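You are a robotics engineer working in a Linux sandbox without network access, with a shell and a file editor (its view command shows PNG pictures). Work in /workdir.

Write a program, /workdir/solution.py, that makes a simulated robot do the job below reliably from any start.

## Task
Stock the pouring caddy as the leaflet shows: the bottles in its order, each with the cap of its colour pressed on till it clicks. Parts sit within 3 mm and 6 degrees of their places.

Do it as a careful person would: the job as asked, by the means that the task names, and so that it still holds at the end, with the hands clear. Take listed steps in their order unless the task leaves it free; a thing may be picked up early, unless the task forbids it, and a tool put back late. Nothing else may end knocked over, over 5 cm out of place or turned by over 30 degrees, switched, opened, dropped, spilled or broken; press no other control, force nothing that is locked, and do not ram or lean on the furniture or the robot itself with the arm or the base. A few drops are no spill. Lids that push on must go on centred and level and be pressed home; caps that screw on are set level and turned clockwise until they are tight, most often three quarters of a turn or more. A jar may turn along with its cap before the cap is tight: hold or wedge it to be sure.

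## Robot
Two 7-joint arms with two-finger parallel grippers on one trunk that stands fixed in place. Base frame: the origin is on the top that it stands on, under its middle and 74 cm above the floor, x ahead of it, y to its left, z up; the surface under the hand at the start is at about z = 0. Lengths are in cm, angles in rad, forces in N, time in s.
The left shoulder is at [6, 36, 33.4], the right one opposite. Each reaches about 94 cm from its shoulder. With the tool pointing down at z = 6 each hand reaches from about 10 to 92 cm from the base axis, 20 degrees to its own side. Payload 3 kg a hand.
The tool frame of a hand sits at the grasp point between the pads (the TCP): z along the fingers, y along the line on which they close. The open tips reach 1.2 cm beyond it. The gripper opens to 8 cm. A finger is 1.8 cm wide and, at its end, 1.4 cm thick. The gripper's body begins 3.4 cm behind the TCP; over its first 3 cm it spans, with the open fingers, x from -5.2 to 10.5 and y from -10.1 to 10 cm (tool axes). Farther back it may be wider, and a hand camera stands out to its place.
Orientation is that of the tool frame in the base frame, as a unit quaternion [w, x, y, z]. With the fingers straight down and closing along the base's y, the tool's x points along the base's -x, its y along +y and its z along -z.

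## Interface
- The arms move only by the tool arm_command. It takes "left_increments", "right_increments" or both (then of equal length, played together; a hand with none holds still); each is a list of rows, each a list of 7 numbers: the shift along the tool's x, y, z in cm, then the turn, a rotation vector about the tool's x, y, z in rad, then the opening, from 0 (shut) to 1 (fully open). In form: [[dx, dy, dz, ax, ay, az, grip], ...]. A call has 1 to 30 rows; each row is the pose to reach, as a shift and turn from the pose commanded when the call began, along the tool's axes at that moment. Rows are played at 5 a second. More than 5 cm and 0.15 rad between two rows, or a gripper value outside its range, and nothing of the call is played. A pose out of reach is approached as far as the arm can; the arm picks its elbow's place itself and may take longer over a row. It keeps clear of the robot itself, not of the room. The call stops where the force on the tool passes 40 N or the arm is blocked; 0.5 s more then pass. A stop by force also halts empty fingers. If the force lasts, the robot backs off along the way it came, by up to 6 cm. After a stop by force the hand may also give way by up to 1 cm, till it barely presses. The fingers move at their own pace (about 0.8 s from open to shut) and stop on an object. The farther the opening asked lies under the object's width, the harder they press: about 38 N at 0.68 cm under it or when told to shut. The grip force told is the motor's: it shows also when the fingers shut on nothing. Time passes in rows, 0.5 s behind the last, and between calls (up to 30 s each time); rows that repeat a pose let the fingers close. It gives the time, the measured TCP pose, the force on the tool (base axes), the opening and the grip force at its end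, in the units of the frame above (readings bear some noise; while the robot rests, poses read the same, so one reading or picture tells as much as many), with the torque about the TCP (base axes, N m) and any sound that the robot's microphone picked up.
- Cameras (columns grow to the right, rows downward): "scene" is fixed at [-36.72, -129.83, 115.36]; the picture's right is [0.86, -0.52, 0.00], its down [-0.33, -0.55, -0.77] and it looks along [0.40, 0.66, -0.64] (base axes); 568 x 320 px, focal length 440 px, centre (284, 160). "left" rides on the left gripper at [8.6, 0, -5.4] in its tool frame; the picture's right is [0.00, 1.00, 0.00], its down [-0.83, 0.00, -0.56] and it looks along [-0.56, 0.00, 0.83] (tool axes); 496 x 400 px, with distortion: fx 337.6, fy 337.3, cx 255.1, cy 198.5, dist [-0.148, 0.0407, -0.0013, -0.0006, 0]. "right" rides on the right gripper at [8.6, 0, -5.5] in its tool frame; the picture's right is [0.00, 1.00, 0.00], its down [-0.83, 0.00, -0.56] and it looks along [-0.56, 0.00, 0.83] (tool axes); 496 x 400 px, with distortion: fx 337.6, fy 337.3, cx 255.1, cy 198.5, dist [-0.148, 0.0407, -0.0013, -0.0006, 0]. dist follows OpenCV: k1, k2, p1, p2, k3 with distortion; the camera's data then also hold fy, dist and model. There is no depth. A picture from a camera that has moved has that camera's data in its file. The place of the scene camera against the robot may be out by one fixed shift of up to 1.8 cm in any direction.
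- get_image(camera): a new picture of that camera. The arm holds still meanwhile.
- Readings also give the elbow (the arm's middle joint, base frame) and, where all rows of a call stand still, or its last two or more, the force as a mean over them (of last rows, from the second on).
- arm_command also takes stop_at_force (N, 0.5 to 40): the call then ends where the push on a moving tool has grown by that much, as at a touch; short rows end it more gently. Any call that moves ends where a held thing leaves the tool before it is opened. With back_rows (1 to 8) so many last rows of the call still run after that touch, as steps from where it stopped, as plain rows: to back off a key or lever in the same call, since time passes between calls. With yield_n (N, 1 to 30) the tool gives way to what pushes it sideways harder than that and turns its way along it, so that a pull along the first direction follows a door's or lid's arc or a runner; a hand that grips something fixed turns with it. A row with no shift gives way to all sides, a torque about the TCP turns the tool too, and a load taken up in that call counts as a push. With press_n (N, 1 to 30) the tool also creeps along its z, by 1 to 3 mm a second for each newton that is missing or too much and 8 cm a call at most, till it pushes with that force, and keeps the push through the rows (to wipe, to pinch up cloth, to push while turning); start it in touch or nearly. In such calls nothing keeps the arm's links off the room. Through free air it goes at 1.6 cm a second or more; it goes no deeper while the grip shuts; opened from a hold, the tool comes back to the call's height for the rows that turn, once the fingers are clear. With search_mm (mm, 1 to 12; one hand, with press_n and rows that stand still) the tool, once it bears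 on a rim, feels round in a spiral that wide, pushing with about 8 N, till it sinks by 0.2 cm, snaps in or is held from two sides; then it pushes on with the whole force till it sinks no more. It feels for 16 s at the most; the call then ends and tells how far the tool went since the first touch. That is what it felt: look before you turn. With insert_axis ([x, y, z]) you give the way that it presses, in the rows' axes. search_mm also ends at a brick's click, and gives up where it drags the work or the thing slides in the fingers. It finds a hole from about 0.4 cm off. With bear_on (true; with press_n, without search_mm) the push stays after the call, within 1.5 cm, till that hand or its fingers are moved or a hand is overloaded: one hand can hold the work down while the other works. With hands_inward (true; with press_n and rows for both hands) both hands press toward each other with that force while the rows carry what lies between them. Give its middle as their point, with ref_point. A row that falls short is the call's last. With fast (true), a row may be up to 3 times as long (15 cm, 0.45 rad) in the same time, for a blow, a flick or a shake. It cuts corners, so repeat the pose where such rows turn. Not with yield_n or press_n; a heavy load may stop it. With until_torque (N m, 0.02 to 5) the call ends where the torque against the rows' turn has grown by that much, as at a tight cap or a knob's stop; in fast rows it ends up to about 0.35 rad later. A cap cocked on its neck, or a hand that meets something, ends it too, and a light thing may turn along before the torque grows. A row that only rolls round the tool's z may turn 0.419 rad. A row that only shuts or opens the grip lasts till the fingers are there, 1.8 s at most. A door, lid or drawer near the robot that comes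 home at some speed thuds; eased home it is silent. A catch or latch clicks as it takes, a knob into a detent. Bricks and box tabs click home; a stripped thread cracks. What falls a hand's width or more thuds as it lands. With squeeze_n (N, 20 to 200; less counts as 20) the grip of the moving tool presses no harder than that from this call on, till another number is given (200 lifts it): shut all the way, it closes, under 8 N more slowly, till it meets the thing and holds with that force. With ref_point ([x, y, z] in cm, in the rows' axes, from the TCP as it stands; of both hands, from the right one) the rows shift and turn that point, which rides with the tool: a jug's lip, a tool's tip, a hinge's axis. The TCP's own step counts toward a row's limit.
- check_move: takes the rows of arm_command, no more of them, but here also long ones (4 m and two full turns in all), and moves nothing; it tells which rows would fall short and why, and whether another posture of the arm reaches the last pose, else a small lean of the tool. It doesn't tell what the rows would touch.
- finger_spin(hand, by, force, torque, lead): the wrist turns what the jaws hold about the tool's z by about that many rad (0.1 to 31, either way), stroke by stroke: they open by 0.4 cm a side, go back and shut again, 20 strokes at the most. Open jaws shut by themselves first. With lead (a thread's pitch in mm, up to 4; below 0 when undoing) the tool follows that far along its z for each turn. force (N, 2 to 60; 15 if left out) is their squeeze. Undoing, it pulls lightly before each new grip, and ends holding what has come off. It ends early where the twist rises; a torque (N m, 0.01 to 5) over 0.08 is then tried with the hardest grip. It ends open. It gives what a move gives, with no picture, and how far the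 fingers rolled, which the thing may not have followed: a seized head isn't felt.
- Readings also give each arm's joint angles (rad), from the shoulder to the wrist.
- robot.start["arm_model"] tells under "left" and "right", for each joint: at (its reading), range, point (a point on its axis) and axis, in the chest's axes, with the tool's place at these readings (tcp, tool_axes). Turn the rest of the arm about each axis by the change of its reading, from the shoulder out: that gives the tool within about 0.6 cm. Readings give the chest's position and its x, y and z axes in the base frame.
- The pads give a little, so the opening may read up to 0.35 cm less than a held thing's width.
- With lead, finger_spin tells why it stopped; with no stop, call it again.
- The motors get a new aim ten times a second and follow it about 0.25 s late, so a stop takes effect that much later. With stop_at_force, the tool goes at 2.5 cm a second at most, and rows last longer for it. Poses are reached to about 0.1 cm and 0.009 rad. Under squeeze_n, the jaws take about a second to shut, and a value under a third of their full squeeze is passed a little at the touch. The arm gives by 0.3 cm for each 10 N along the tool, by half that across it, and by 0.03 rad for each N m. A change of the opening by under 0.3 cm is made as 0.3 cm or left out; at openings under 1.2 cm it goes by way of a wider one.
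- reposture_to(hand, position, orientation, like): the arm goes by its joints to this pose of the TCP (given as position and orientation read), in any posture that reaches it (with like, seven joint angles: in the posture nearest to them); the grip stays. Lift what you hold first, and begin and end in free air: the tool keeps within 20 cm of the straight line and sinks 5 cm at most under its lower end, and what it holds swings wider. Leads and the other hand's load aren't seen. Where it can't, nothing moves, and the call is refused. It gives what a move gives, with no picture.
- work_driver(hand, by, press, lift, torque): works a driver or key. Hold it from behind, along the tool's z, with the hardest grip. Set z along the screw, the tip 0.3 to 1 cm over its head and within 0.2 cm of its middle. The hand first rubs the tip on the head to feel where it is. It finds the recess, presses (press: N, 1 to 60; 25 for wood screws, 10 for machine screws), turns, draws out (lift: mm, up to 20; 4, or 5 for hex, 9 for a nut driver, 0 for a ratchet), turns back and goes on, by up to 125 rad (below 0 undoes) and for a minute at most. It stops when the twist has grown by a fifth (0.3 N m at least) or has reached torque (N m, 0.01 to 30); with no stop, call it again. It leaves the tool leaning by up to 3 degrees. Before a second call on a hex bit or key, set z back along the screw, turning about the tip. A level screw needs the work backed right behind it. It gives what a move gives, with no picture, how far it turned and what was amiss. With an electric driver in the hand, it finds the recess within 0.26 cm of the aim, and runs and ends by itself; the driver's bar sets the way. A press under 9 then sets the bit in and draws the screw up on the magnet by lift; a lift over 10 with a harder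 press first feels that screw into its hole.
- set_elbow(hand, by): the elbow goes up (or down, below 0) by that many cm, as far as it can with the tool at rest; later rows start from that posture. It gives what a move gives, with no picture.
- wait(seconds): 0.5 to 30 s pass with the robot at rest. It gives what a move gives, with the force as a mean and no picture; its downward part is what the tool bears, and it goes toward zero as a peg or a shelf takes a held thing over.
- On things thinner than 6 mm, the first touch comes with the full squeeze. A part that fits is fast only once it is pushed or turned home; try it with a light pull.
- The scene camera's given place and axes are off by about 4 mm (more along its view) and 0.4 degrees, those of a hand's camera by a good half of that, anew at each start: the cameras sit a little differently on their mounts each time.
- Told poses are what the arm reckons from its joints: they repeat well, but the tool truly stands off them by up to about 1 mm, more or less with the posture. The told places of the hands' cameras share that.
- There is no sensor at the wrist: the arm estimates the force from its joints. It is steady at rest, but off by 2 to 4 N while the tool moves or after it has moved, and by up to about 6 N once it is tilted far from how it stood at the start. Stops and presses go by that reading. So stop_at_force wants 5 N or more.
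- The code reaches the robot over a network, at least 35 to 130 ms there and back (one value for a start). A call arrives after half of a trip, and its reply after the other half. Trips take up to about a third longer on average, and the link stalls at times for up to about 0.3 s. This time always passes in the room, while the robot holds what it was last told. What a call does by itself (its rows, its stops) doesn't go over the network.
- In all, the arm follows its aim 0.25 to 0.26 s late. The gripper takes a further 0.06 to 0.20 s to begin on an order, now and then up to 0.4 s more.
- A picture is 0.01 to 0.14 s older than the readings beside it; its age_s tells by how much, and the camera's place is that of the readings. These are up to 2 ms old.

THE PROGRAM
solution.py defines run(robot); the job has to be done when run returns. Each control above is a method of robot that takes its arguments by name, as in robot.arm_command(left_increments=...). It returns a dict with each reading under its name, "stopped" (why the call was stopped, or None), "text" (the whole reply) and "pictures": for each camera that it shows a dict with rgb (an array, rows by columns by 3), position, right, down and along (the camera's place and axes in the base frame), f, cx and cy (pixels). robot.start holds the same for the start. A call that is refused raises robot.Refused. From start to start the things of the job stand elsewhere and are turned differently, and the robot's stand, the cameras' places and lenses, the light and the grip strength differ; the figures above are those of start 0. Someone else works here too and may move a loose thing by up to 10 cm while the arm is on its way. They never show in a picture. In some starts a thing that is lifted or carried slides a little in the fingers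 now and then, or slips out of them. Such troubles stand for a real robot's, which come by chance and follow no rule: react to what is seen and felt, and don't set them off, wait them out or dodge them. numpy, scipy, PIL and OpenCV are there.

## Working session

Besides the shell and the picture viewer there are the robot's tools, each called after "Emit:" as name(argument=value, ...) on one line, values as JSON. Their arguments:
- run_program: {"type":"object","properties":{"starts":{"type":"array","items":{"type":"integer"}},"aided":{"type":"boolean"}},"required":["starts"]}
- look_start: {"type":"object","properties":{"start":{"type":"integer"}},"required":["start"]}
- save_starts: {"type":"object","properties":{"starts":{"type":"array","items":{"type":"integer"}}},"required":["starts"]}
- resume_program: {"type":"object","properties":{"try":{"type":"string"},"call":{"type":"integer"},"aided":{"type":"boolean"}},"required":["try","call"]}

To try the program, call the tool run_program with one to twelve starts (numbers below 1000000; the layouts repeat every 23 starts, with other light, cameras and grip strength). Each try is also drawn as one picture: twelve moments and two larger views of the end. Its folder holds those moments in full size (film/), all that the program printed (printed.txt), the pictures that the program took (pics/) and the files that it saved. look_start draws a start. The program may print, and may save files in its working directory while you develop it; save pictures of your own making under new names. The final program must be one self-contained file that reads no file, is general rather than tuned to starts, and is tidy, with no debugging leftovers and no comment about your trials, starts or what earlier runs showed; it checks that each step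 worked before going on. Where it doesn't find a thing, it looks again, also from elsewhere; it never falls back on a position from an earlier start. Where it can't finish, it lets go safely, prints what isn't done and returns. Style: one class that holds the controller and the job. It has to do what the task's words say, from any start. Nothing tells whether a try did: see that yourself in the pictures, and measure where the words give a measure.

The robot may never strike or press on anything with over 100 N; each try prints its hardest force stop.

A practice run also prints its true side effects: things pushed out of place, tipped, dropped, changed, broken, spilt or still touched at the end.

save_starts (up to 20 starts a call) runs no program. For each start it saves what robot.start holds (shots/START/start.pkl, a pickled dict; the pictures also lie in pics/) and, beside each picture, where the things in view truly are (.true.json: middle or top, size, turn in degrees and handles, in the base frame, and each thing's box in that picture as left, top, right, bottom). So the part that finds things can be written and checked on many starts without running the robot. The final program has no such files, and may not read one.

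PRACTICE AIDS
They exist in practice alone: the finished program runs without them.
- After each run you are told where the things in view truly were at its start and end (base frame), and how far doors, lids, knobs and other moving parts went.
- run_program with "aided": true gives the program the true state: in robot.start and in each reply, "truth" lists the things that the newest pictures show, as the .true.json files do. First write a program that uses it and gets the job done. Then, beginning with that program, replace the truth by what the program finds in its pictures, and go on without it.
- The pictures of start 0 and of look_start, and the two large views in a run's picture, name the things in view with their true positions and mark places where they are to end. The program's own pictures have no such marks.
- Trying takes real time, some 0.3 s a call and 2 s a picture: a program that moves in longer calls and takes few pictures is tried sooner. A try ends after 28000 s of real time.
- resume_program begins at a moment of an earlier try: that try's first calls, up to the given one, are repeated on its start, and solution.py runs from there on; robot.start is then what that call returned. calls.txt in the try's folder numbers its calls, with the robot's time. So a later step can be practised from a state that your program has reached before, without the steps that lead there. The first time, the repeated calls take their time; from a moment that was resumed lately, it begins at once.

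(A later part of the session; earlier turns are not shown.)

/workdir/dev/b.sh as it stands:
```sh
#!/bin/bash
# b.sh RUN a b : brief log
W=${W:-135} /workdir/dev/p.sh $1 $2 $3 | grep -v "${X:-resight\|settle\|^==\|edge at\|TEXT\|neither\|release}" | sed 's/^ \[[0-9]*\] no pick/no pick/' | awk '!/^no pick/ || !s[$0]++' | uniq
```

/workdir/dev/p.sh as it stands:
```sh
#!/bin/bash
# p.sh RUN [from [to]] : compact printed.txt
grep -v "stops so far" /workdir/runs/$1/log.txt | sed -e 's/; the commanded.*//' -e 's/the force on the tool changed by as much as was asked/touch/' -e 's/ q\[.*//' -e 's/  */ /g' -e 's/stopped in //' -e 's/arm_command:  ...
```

```bash
cd /workdir; W=190 X='TEXT\|neither\|edge at' bash dev/b.sh 029_start68 747 990 | cut -c1-190 | head -70
```

```text
== [747] t=1617 real=1985 blue cap
 [747] face blue cap [] lean 90 -> 90 
 [747] pick blue cap [12.33 48.23 0.85] left lean 51 w2.8 cost 12.1
 [752] resight blue cap 0.64 d [0. -0.08 -0.04 -1.27 0. -0. ]
 [755] resight blue cap 0.62 d [0. 0. -0.02 0.38 -0. 0. ]
 [756] settle x0 miss [-0.03 -0.04 -0.01] rot [-0.13 -0.14 0.05] 
 [758] put stopover [30. 94.21 0.85] cost 11.0
 [762] aim [0.67 0.69 0.72] gap 2.57 dgrip [0. -0. 0.] [-0. -0. -0.] dhost None 
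 [765] aim [0.65 0.65 0.66] gap 2.57 dgrip [0. -0. 0.] [-0. -0. -0.] dhost None 
 [766] settle x0 miss [-0.09 -0. -0.02] rot [-0.32 0.08 0.1 ] 
 [767] release at [-5.25 60.83 -8.32] F [1.4 0. 2.3]
== [770] t=1655 real=2018 blue cap
 [780] locate blue cap [0. 0.69] [29.67 92.94 0.85] lean 90 level True base None cpu 6
 [783] resight blue cap 0.51 d [0. -0.12 0.01 -4.93 -0. -0. ]
 [783] face blue cap [-0.2 0. ] lean 90 -> 90 
 [783] pick blue cap [29.69 92.94 0.85] left lean 0 w1.7 cost 3.6
 [786] resight blue cap 0.74 d [-0. -0.01 0.06 -4.29 0. -0. ]
 [789] resight blue cap 0.02 d [0. -0.13 -0.11 1.1 -0. 0. ]
 [789] resight blue cap 0.01 d [0. -0.86 -1.13 -18.36 0. -0. ]
 [790] settle x0 miss [0.07 -0.02 0.01] rot [-0.08 0.08 0.04] 
blue cap: the blue cap is not in the fingers
== [794] t=1692 real=2049 blue cap
 [804] locate blue cap [0. 0.73] [30.5 85.81 0.85] lean 90 level True base None cpu 7
 [807] resight blue cap 0.73 d [0. -0. 0.01 0.29 0. 0. ]
 [807] face blue cap [0.57 0. ] lean 90 -> 90 
 [807] pick blue cap [30.49 85.82 0.85] left lean 45 w1.7 cost 4.1
 [812] resight blue cap 0.70 d [-0. 0.03 0.05 -0.08 -0. -0. ]
 [815] resight blue cap 0.70 d [0. -0.05 -0.02 -0.27 -0. -0. ]
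 [816] settle x0 miss [0.02 -0.02 0. ] rot [0.33 -0.18 -0.09] 
 [818] put seat [35.07 33.4 9.1 ] cost 6.1
 [819] STOP reposture_to: stopped (left hand): the held thing left the tool
 [819] HEARD thud, thud
blue cap: stopped (left hand): the held thing left the tool
== [821] t=1734 real=2086 blue cap
 [830] locate blue cap [0. 0.76] [52.82 41.85 0.85] lean 90 level True base None cpu 7
 [833] resight blue cap 0.72 d [-0. -0.02 -0.03 1.62 0. -0. ]
 [833] face blue cap [0.16 0. ] lean 90 -> 90 
no pick for blue cap [52.88 41.88 0.85]
== [833] t=1755 real=2115 blue cap
 [847] locate blue cap [0. 0.56] [52.97 42.2 1.33] lean 130 level False base None cpu 7
 [850] resight blue cap 0.63 d [-0.05 0.34 0.05 11.59 2.3 -0. ]
 [850] face blue cap [-0.49 0. ] lean 130 -> 54 
no pick for blue cap [52.88 42.19 1.29]
== [850] t=1793 real=2159 blue cap
 [864] locate blue cap [0. 0.54] [52.79 41.95 1.21] lean 48 level False base None cpu 8
 [867] resight blue cap 0.66 d [0.07 0.23 0.06 10.76 -9.01 0. ]
 [867] face blue cap [0. -0.54] lean 48 -> 56 
no pick for blue cap [52.75 42.03 1.14]
== [867] t=1842 real=2209 blue cap
 [876] locate blue cap [0. 0.47] [52.89 42.36 1.2 ] lean 0 level True base None cpu 8
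 [879] resight blue cap 0.40 d [-0.01 -0.49 -0. -0. -0. -0. ]
 [879] face blue cap [0. -0.26] lean 0 -> 0 
 [879] pick blue cap [52.88 41.87 1.2 ] left lean 3 w7.1 cost 15.9
 [883] resight blue cap 0.35 d [0.12 0.46 0. -0. -0. -0. ]
 [886] resight blue cap 0.16 d [0.01 -0.02 0. -0. -0. -0. ]
 [886] resight blue cap 0.28 d [-1.29 0.1 -0. -0. -0. -0. ]
 [887] STOP row 3 (left hand): touch
blue cap: row 3 (left hand): touch
== [888] t=1889 real=2256 blue cap
no pick for blue cap [51.71 42.43 1.2 ]
 [888] pick blue cap [51.71 42.43 1.2 ] left lean 0 w5.0 cost 14.1
 [888] pick black canvas [47.06 30.41 0.9 ] left lean 0 w5 cost 1.6
 [896] settle x0 miss [0.01 0.01 0.02] rot [0. -0. -0.25] 
 [898] put stopover [30. 93.01 0. ] cost 2.1
 [902] aim [0.63 0.79 0.8 ] gap 4.97 dgrip [-0.03 -0. -0.03] [-0.05 0.18 0.04] dhost None black canvas err [-0. 0.03 0.04] tilt 0 
 [905] aim [0.66 0.77 0.78] gap 4.97 dgrip [-0.01 -0. 0.01] [0. 0.32 0.05] dhost None black canvas err [-0.01 0.04 -0.06] tilt 1 
 [906] settle x0 miss [0.04 -0. 0.02] rot [-0.01 -0.01 0.02] 
 [907] release at [2.38 56.04 -3.19] F [0.9 -0.7 4.8]
== [910] t=1932 real=2301 blue cap
 [910] pick blue cap [51.71 42.43 1.2 ] left lean 7 w7.1 cost 14.4
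```

```bash
cd /workdir; wc -l src/*.py; cat src/70_handling.py
```

```text
   160 src/10_geometry.py
   216 src/20_arms.py
   278 src/30_kit.py
   388 src/40_vision.py
   242 src/50_motion.py
   290 src/60_seeing.py
   420 src/70_handling.py
   111 src/80_job.py
  2105 total
    # ---- planning picks and places

    def obstacles(self, thing):
        """What a hand at the thing must keep clear of, the arms aside."""
        return Solids(TRUNK + [zone._replace(pad=BERTH - 0.2) for zone in FOOT_ZONES] + self.room_solids + self.solids(thing))

    def reach(self, hand, grip, thing, poses, costs=(0.0,), head_on=False):
        """The cheapest way to hold the thing by that grip in one of the poses: from straight above, or head on along the fingers."""
        poses = (np.array(poses)[:, None] @ thing.shape.turns).reshape(-1, 4, 4)
        tools = poses @ grip.pose
        costs = np.repeat(costs, len(thing.shape.turns)) + grip.cost + 3 * np.abs(tools[:, 2, 1]) + self.rng.uniform(0, 0.7 * self.setbacks)
        lifts = -tools[:, :3, 2] if head_on else np.tile(UP, (len(tools), 1))
        usable = np.flatnonzero(is_over_table(tools, grip))
        if not len(usable):
            return None
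        fingers, scene = np.vstack([finger_spheres(opening_for(grip)), finger_spheres(grip.width)]), self.obstacles(thing)
        for part, least, wanted in ((HAND_SPHERES, 0.25, 0.8), (fingers, 0.05, 0.3)):
            centres = np.hstack([carry(tools[usable], part[:, :3]) + run * lifts[usable, None] for run in np.linspace(0, thing.shape.clearing, 3)])
            gaps = scene.room(centres, np.tile(part[:, 3], 3))
            costs[usable] += 3 * np.exp(-np.maximum(gaps, 0) / wanted)
            usable = usable[gaps > least]
            if not len(usable):
                return None
        postures, index = solve_postures(hand, tools[usable], 41)
        is_near_other, options = norm((poses[0] - ARM_FOOT[OTHER[hand]])[:2, 3]) < 36, []
        for park in self.parks(OTHER[hand]):
            if len(postures) and (is_near_other or not options):
                totals = costs[usable[index]] + self.effort(hand, postures, park)
                order = np.argsort(totals)
                best = np.r_[order[:300], order[300::len(order) // 400 + 1]]
                chosen = usable[index[best]]
                options += filter(None, [self.descent(hand, grip, thing, park, postures[best], poses[chosen], lifts[chosen], totals[best])])
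        return cheapest(options)

    def descent(self, hand, grip, thing, park, postures, poses, lifts, costs):
        """Of the postures that hold the thing in the poses, the cheapest to which the arm can come down."""
        scene, spheres = self.scene(hand, park, 0, thing), hand_spheres(opening_for(grip))
        gaps = arm_room(hand, postures, spheres[:7], *scene)
        if gaps.max() <= 0:
            return None
        postures, poses, lifts, costs = (values[gaps > 0] for values in (postures, poses, lifts, costs + 2 * np.exp(-np.maximum(gaps, 0) / 1.5)))
        loaded, tools = with_load(spheres, thing, grip), poses @ grip.pose
        full = CRUISE - (carry(tools[0], loaded[:, :3])[:, 2] - loaded[:, 3]).min()
        runs = np.linspace(0, max(full, 7), 13)[:, None, None]
        beyond = np.maximum(runs - thing.shape.clearing, 0)
        is_beyond = beyond.ravel() > 0
        outward = unit((tools - ARM_FOOT[hand])[:, :3, 3] * (1, 1, 0))
        for extra, slant in enumerate((0 * outward, -tools[:, :3, 2] * (1, 1, 0), outward, 2 * outward - 0.5 * UP, np.eye(3)[0] + 0 * outward)):
            paths, counts = follow(hand, postures, shifts((runs - beyond) * lifts + beyond * (UP + slant)) @ tools)
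            totals, found = costs + 0.15 * (len(runs) - counts), []
            hopeful = [option for option in np.argsort(totals) if counts[option] > 4]
            for option in hopeful[:8] + hopeful[8::6]:
                if found and totals[option] > min(found)[0]:
                    break
                path, steps = paths[option, :counts[option]], slice(counts[option])
                gaps = np.where(is_beyond[steps], arm_room(hand, path, loaded, *scene), arm_room(hand, path, spheres, *scene))
                to_thing = arm_room(hand, path, spheres, Solids(replace(thing, pose=poses[option]).solids))
                is_open = np.cumprod((gaps > np.linspace(-0.2, 0.8, 13)[steps]) & (to_thing > -0.1)) > 0
                tops = np.flatnonzero(is_open & is_beyond[steps] & (np.minimum(gaps, to_thing) > 1.5))
                if len(tops) and is_open[4]:
                    sums = costs[option] + 0.15 * (len(runs) - 1 - tops) + np.maximum.accumulate(self.aversion(hand, path, park))[tops]
                    found.append((sums.min(), option, tops[np.argmin(sums)]))
            if found:
                cost, option, top = min(found)
                return Reach(cost + min(extra, 1), hand, grip, poses[option], paths[option, top], park, lifts[option])
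        return None

    def snatches(self, cap, width):
        """Ways to get a cap out of a corner with a loose grip, whichever way it lies: random tries, of which the roomiest breed.

        In a wide grip the cap may lie nearer to one finger, which then sweeps it to the middle.
        The farther it lies ahead of the pads, the likelier they are to squeeze it away.
        """
        low, high = np.array([(0, -1.1, -1.4, 1.4 - width / 2, 0.5), (2 * np.pi, 1.1, 1.4, width / 2 - 1.4, 0.85)])
        grip = Grip(shift(z=1.8) @ DOWN, width, 4 + 0.4 * width, True)
        spheres, scene = hand_spheres(opening_for(grip)), self.obstacles(cap)
        spheres, tries = np.vstack([spheres, spheres - (0, 0, CAP.clearing, 0)]), self.rng.uniform(low, high, (2000, 5))
        for count in (80, 60, 0):
            tools = shift(*cap.middle) @ turn("z", tries[:, 0]) @ shifts(tries[:, 2:]) @ turn("y", tries[:, 1]) @ DOWN
            gaps = scene.room(carry(tools, spheres[:, :3]), spheres[:, 3]) - 9 * ~is_over_table(tools, grip)
            ahead = ((cap.middle - tools[:, :3, 3]) * tools[:, :3, 2]).sum(1)
            risks = 3 * tries[:, 2] ** 2 + 0.3 * np.abs(tries[:, 3]) + 3 * (tries[:, 4] - 0.5) + 12 * np.maximum(ahead - 0.9, 0)
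            order = np.argsort(risks / 30 - np.minimum(gaps, 0.5) + self.rng.uniform(0, 0.1, len(gaps)))
            tries = np.clip(tries[order[:count]].repeat(12, 0) + 0.04 * (high - low) * self.rng.normal(size=(12 * count, 5)), low, high)
        poses, costs = tools[order[:240]] @ inverse(grip.pose), risks[order[:240]]
        picks, stand_in = [], replace(cap, shape=replace(CAP, spins=1))
        for hand, part in itertools.product(HANDS, (0, 1)):
            if pick := self.reach(hand, grip, stand_in, poses[part::2], costs[part::2], True):
                tool = pick.pose @ grip.pose
                swept = shift(*tool[:3, 1] * (tool[:3, 1] @ (tool[:3, 3] - cap.middle))) @ cap.pose
                picks.append(pick._replace(pose=swept, grip=grip._replace(pose=inverse(swept) @ tool)))
        return picks

    def reach_seat(self, hand, grip, thing):
        """Like reach, for the thing's seat; what slides in far may be let go above it."""
        if grip.loose or not self.is_ready(thing):
            return None
        drops = np.arange(0, thing.shape.drop + 0.1, 0.5)
        return self.reach(hand, grip, thing, [shift(z=drop) @ thing.goal for drop in drops], drops)

    def free_places(self, thing, avoid=()):
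        """Places on the table where the thing can be put down, the roomy ones near the caddy first."""
        clearance = CELL * ndimage.distance_transform_edt(np.pad(self.free, 1))[1:-1:10, 1:-1:10].ravel()
        places = self.grid[::10, ::10].reshape(-1, 3)
        around_it = Solids(self.solids(thing) + TRUNK + FOOT_ZONES + [drum(14, 0, 5, shift(*place)) for place in avoid])
        clearance = np.minimum(clearance, around_it.room(places[:, None] + UP, np.array([7.0])) + 7)
        order = np.argsort(0.5 * norm(places - self.grid.mean((0, 1))) - 4 * clearance + np.abs(places[:, 0] - 35))
        chosen = []
        for place in places[order][clearance[order] > min(thing.shape.radius, 4) + 2]:
            if all(norm(place - other) > 9 for other in chosen):
                chosen.append(place)
        return chosen[:10]

    def reach_stopover(self, hand, grip, thing, avoid=()):
        """A way to put the thing down: best so that it can be seated from there, else as near to its usual rest as may be."""
        finishers, options = self.finishers(thing), []
        rank = thing.shape.best_rest(grip)
        for place in self.free_places(thing, avoid):
            for rest in thing.shape.rests[rank:max(rank + 1, 2)]:
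                for angle in around(1 if thing.shape.spins == ROUND and abs(rest[2, 2]) > 0.9 else 8):
                    pose = shift(*place) @ turn("z", angle) @ rest
                    if put := self.reach(hand, grip, thing, [pose, shift(z=0.3) @ pose], (0, 3)):
                        takes = filter(None, (self.reach(*finisher, thing, [pose], head_on=True) for finisher in finishers))
                        options.append(put._replace(cost=put.cost + min((take.cost for take in takes), default=30 + rest[2, 2] ** 2)))
            if sum(option.cost < 30 or rank or not finishers for option in options) > 2:
                break
        return cheapest(options)

    def finishers(self, thing):
        """The hands and the usual grips with which the thing can be seated."""
        return [(hand, grip) for hand in HANDS for grip in thing.shape.grips if self.reach_seat(hand, grip, thing)]

    def plan_pick(self, thing, avoid=()):
        """The best way to take the thing: so that it can be seated at once, else, or to clear some places, for a stopover."""
        picks = []
        for choice in (thing.shape.grips, thing.shape.spare_grips):
            direct = []
            for grip, hand in itertools.product(sorted(choice, key=lambda grip: grip.cost), HANDS):
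                if direct and 2 * grip.cost + 2 > min(direct)[0]:
                    break
                if norm(((thing.pose @ grip.pose)[:3, 3] - thing.middle)[:2]) > thing.shape.lever:
                    continue
                if pick := self.reach(hand, grip, thing, [thing.pose], head_on=thing.base is None):
                    picks.append(pick)
                    if put := not avoid and self.reach_seat(hand, grip, thing):
                        direct.append((pick.cost + put.cost, len(picks) - 1))
            if direct:
                return picks[min(direct)[1]]
            if any(pick.cost < 9 and not thing.shape.best_rest(pick.grip) for pick in picks):
                break
        else:
            for width in (2.8, 5.0, 7.1) if thing.shape is CAP else ():
                if width < 3 or min((pick.cost for pick in picks), default=99) > 14:
                    picks += self.snatches(thing, width)
        for pick in sorted(picks, key=lambda pick: pick.cost + 6 * thing.shape.best_rest(pick.grip))[:6]:
            if self.reach_stopover(pick.hand, pick.grip, thing, avoid):
                return pick
        return None

    def plan_drag(self, thing):
        """A way to set the shut fingers on a thing and a pull that takes it to where there is more room: the best of random tries."""
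        grip, scene, own = Grip(DOWN, 0, 0), self.obstacles(thing), Solids(thing.solids)
        spheres, skin = hand_spheres(opening_for(grip)), carry(thing.pose, thing.shape.skin) + 0.4 * UP
        spins, tilts, ways, lengths = self.rng.uniform((0, -0.5, 0, 1), (2 * np.pi, 0.9, 2 * np.pi, 9), (3000, 4)).T
        tools = shift(*thing.middle) @ turn("z", spins) @ turn("y", tilts) @ DOWN @ shift(z=-1.2)
        pulls, sunk = turn("z", ways)[:, :3, 0] * lengths[:, None], np.arange(len(tools))
        while len(sunk):
            tools[sunk, 2, 3] += 0.1
            sunk = sunk[own.room(carry(tools[sunk], spheres[:, :3]), spheres[:, 3]) < 0.25]
        costs = 2 * np.abs(tilts) - scene.room((thing.middle + pulls)[:, None] + UP, np.array([7.0])) + 0.1 * norm(thing.middle + pulls - self.grid.mean((0, 1)))
        usable, least = np.argsort(costs), min(scene.room(skin[None], np.zeros(1))[0], 0.2) - 0.05
        for share in (0, 0.15, 0.3, 0.5, 0.75, 1):
            runs = share * pulls[usable, None]
            usable = usable[(scene.room(skin + runs, np.zeros(1)) > least) & (scene.room(carry(tools[usable], spheres[:, :3]) + runs - 0.3 * UP, spheres[:, 3]) > 0)]
        fingertip = Thing(Shape("spot", [Part(np.zeros((1, 3)))], [drum(0, 0, 0)], spins=1), "")
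        for index, hand in itertools.product(usable[:40], HANDS):
            if way := self.reach(hand, grip, fingertip, [tools[index] @ DOWN], head_on=False):
                start = tool_at(hand, way.posture)
                legs = [np.linspace(a, b, 8)[1:, None] for a, b in ((start, tools[index]), (tools[index], shift(*pulls[index]) @ tools[index]))]
                path, count = follow(hand, way.posture[None], np.vstack(legs))
                if count == 14 and arm_room(hand, path[0], spheres[:7], *self.scene(hand, way.park, 0, thing)).min() > 0:
                    return way, pulls[index]
        return None

    # ---- picking and placing

    def held(self):
        """The load, as it is now in the hand."""
        return replace(self.load.thing, pose=self.tool(self.load.hand) @ inverse(self.load.grip.pose))

    def settle(self, hand, goal, point, tolerance):
        """Nudges the tool until a point that rides with it is where it would be with the tool at the goal."""
        for _ in range(4):
            tool = self.tool(hand)
            miss = (carry(goal, [point]) - carry(tool, [point]))[0]
            if norm(miss * (1, 1, 0.4)) < tolerance:
                break
            self.glide(hand, shift(*0.8 * miss) @ tool)

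    def check_load(self):
        thing, hand, grip = self.load
        if not (1.3 if grip.loose else max(grip.width - 0.5, 0.08)) < self.read(hand, "finger_gap") < grip.width + 0.3:
            self.last_seen[thing] = self.held()
            self.load = None
            raise Setback(f"the {thing} is not in the fingers")

    def pick(self, thing, way):
        _, hand, grip, pose, posture, park, lift = way
        hold, clearing = inverse(thing.pose) @ pose @ grip.pose, thing.shape.clearing
        self.travel(hand, posture, park)
        self.review(self.picture(hand), thing)
        if norm((thing.pose @ hold - pose @ grip.pose)[:3, 3]) > 1.2:
            raise Setback(f"the {thing} has shifted")
        self.opening[hand] = opening_for(grip)
        self.come_down(hand, thing.pose @ hold, lift, clearing)
        self.review(self.picture(hand), thing)
        goal = thing.pose @ hold
        is_shallow = thing.shape in PLATES and grip.width > 1 and not thing.base
        above = shift(z=0.25 * is_shallow) @ goal
        self.approach(hand, shift(*(clearing - 0.5) * lift) @ above, above, stride=0.7, stop_at_force=7)
        self.settle(hand, above, np.zeros(3), 0.13)
        if is_shallow:
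            self.glide(hand, shift(z=-0.25) @ goal, stride=0.06, stop_at_force=5)
        slack = inverse(goal) @ self.tool(hand)
        self.set_fingers(hand, 0, squeeze_n=thing.shape.squeeze)
        self.load = Load(thing, hand, grip._replace(pose=grip.pose @ shift(slack[0, 3], 0, slack[2, 3])))
        self.missed[thing].append(thing.pose)
        self.move(thing, None)
        thing.base, self.misses = None, 0
        self.check_load()
        self.missed[thing].clear()
        self.rise(hand)
        self.check_load()

    def aim(self, host):
        """Looks at the load and at what it goes into, and corrects where both are taken to be."""
        thing, hand, grip = self.load
        picture = self.picture(hand)
        self.check_load()
        spin = 0.01 * (thing.shape.spins < ROUND)
        axes = shift(*picture.tool[:3, 3]) @ turn("z", heading(picture.tool[:3, 1]) - np.pi / 2)
        kept, slid, swung = (0.015, 0.015, 0.02, 0.008, 0.012, spin), (0.06, 0.03, 0.5, 0.01, 0.04, spin), (0.1, 0.02, 0.1, 0.008, 0.12, spin)
        found = clearest(*(sight(self.held(), [picture], self.solids(), spread, axes, TRUST) for spread in (kept, slid, swung)))
        if found.score > 0.4 * thing.shape.sure and not grip.loose:
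            self.load = Load(thing, hand, grip._replace(pose=inverse(found.pose) @ picture.tool))
        self.review(picture, self.caddy)
        if host and host.base:
            spread = np.add(sliding(host, 0.04), (0, 0, 0.02, 0, 0, 0))
            self.move(host, fit(host, [picture], self.solids(host) + self.held().solids, spread).pose)

    def check_grip(self):
        """Lets the other hand look how a plate has swung between the pads; its own hand sees it only edge on."""
        thing, hand, grip = self.load
        tool = self.tool(hand)
        headings = heading(tool[:3, 1]) + np.add.outer((0, np.pi), np.linspace(-0.7, 0.7, 5)).ravel()
        picture = self.look(self.held().probes, 30, (1.1, 1.25, 1.4), headings, hands=[OTHER[hand]])
        found = best_of(sight(self.held(), [picture], self.solids(), (0.2, 0.1, 0.3, 0, swing, 0), tool, TRUST) for swing in (0.05, 0.15))
        if found.score > thing.shape.sure:
            moved = six_of(inverse(tool) @ found.pose @ grip.pose) * (1, 0, 1, 0, 1, 0)
            self.load = Load(thing, hand, grip._replace(pose=grip.pose @ inverse(motion(moved))))

    def edge_in(self, rim):
        """Works a sharp-edged load over the rim, one corner first; where that meets the rim, it tries a little to the side.

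        Tells if the arm had the room to cant the load.
        """
        thing, hand, grip = self.load
        corners, steps = (np.array(column) for column in zip(*thing.shape.ways_in))
        tools = rim @ steps @ grip.pose
        canted = follow(hand, np.tile(self.posture(hand), (len(tools), 1)), [tools[:, 1]] * 2)[0][:, -1]
        gaps = np.minimum(arm_room(hand, canted, hand_spheres(grip.width), *self.scene(hand, self.posture(OTHER[hand]), 0)), 20 * limit_room(canted).min(1) - 1)
        gaps[follow(hand, canted, [tools[:, 1]])[1] == 0] = -9
        if gaps.max() < 0:
            return False
        merits = np.minimum(gaps, 1) - 0.1 * norm((corners - grip.pose[:3, 3])[:, :2]) + self.rng.uniform(0, 0.7 * self.misses, len(gaps))
        best = np.argmax(merits - 99 * (gaps < 0))
        aside = unit(np.cross(UP, rim[:3, :3] @ corners[best]))
        for count, offset in enumerate(self.rng.normal(0, 0.04 * min(self.misses, 3)) + np.array((0, 0.1, -0.1, 0.2, -0.2, 0.3, -0.3))):
            goal = shift(*offset * aside) @ tools[best, 0]
            self.approach(hand, shift(z=0.5 * bool(count)) @ self.tool(hand), goal, stride=0.7)
            self.settle(hand, goal, carry(inverse(grip.pose), [corners[best]])[0], 0.045)
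            _, dipped, pressed, upright, centred = tools[best] @ inverse(tools[best, 0]) @ self.tool(hand)
            if not self.glide(hand, dipped, stride=0.2, stop_at_force=6) and (self.tool(hand) - dipped)[2, 3] < 0.125:
                self.glide(hand, pressed, stride=0.2, start=dipped)
                if not self.glide(hand, upright, centred, stride=0.2, start=pressed, stop_at_force=12):
                    return True
                break
        raise Setback(f"the {thing} does not go in")

    def lower(self, pose, force):
        """Lowers the load to that pose or until it meets that force, and tells how far it stays off."""
        hand = self.load.hand
        self.glide(hand, shift(z=pose[2, 3] - self.held().pose[2, 3] - 0.1) @ self.tool(hand), stride=0.4, stop_at_force=force)
        self.check_load()
        off = (self.held().pose - pose)[:3, 3]
        return off[2] if norm(off[:2]) < 0.7 else np.inf

    def slide_in(self, pose, entry):
        """Lowers the load to that pose; where it meets a rim, it feels for the opening."""
        thing, hand, _ = self.load
        slack = np.clip(entry / 2, 0.4, 0.8)
        if (height := self.lower(pose, 7)) > slack:
            if height > entry - 0.6 > 0 and thing.shape not in PLATES:
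                self.play(hand, np.zeros((2, 6)), press_n=8, search_mm=min(4 + 2 * self.misses, 9), insert_axis=(-self.tool(hand)[2, :3]).tolist())
                self.check_load()
            if self.lower(pose, 14) > (slack if entry else 1.4):
                raise Setback(f"the {thing} does not go in")

    def press_on(self):
        """Presses the cap in the fingers down, ever harder, until it clicks."""
        cap, hand, _ = self.load
        for force in (22, 30, 37):
            if "snap" not in self.heard:
                self.glide(hand, shift(z=-1.8) @ self.tool(hand), stride=0.15, stop_at_force=force)
        if "snap" not in self.heard:
            raise Setback(f"the {cap} has not clicked")

    def place(self, put, host):
        """Brings the load down as planned, into the host or onto the table, and lets go."""
        thing, hand, grip = self.load
        local = inverse(host.pose) @ put.pose if host else put.pose
        entry = thing.shape.entry - (put.pose - thing.goal)[2, 3] if host else 0
        self.travel(hand, put.posture, put.park)
        for height in (thing.shape.clearing, entry + 0.35 if host else 1.5):
            self.aim(host)
            pose = host.pose @ local if host else local
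            self.come_down(hand, pose @ self.load.grip.pose, UP, height)
        is_canted = host and thing.shape.corner and (self.misses != 2 or thing.shape in PLATES)
        if not (is_canted and self.edge_in(shift(z=entry) @ pose)):
            self.settle(hand, shift(z=height) @ pose @ self.load.grip.pose, inverse(self.load.grip.pose)[:3, 3], 0.045 if host else 0.3)
        self.heard = ""
        self.slide_in(pose, entry)
        if host and thing.shape is CAP:
            self.press_on()
            self.done.add(thing)
        self.release(thing.goal if host else pose, host)
        if not host and (grip.loose or self.misses):
            self.move(thing, None)

    def release(self, pose, base):
        """Lets go of the load, which is in that pose, and takes the hand up."""
        thing, hand, grip = self.load
        self.set_fingers(hand, opening_for(grip))
        self.load, thing.base = None, base
        self.move(thing, pose)
        self.rise(hand)
        self.set_fingers(hand, FULL_GAP)

    def let_go(self):
        """Sets the load down as it is held: on a free place if the arm gets there, else where it is."""
        thing, hand, grip = self.load
        grounded = shift(z=-carry(self.held().pose, thing.shape.points)[:, 2].min()) @ self.held().pose
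        centred = shift(*-self.held().middle[:2]) @ grounded
        poses = [shift(*place) @ turn("z", angle) @ centred for place in self.free_places(thing)[:4] for angle in around(4)]
        with suppress(Setback):
            if put := poses and self.reach(hand, grip, thing, poses, np.zeros(len(poses))):
                self.travel(hand, put.posture, put.park)
                grounded = put.pose
        with suppress(Setback):
            self.come_down(hand, grounded @ grip.pose, UP, 0, stop_at_force=7)
        self.release(self.held().pose, None)
        self.move(thing, None)

    def drag(self, thing, way, pull):
        """Presses lightly on a thing with the shut fingers and pulls it along."""
        hand = way.hand
        self.travel(hand, way.posture, way.park)
        self.review(self.picture(hand), thing)
        self.opening[hand] = 0.0
        self.come_down(hand, way.pose @ way.grip.pose, UP, 0.5)
        self.glide(hand, shift(z=-1.3) @ self.tool(hand), stride=0.15, stop_at_force=5)
        pressed = shift(z=-0.2) @ self.tool(hand)
        self.glide(hand, pressed, shift(*pull) @ pressed, stride=0.7, stop_at_force=18)
        self.move(thing, shift(*(self.tool(hand) - pressed)[:3, 3]) @ thing.pose)
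        thing.base = None

    def blockers(self, thing):
        """The fewest of the nearest loose things without which the thing could be picked up, the farthest of them first."""
        loose = [other for other in self.stock if other.pose is not None and other.base is None and other is not thing]
        near = sorted((other for other in loose if norm(other.middle - thing.middle) < 22), key=lambda other: norm(other.middle - thing.middle))
        poses, count = [other.pose for other in near], len(near)
        for other in near:
            other.pose = None
        while count and self.plan_pick(thing):
            count -= 1
            near[count].pose = poses[count]
        for other, pose in zip(near, poses):
            other.pose = pose
        return near[count::-1] if count < len(near) else []

    def take(self, thing):
        """Picks the thing up. If it is hemmed in, picks up what is in the way instead, or else drags it free."""
        if way := self.plan_pick(thing):
            return self.pick(thing, way)
        for other in self.blockers(thing):
            if way := self.plan_pick(other, [thing.middle]):
                return self.pick(other, way)
        self.missed[thing].append(thing.pose)
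        if dragging := self.plan_drag(thing):
            self.drag(thing, *dragging)
        self.move(thing, None)
        raise Setback(f"the {thing} had to be dragged free" if dragging else f"neither hand can get at the {thing}")

    def deliver(self, due):
        """Seats the load if it is the thing that is due and the grip allows it, else puts it down on the table."""
        if self.misses and self.load.thing.shape in PLATES:
            with suppress(Setback):
                self.check_grip()
        thing, hand, grip = self.load
        seat = thing is due and self.reach_seat(hand, grip, thing)
        avoid = [] if thing is due else [due.middle]
        is_balky = self.misses > (6 if thing.shape in PLATES else 2)
        if stopover := (not seat or is_balky or thing in self.unfaced) and self.reach_stopover(hand, grip, thing, avoid):
            self.place(stopover, None)
        elif seat:
            self.place(seat, thing.host)
        else:
            self.let_go()
            raise Setback(f"there was no good place for the {thing}")
```

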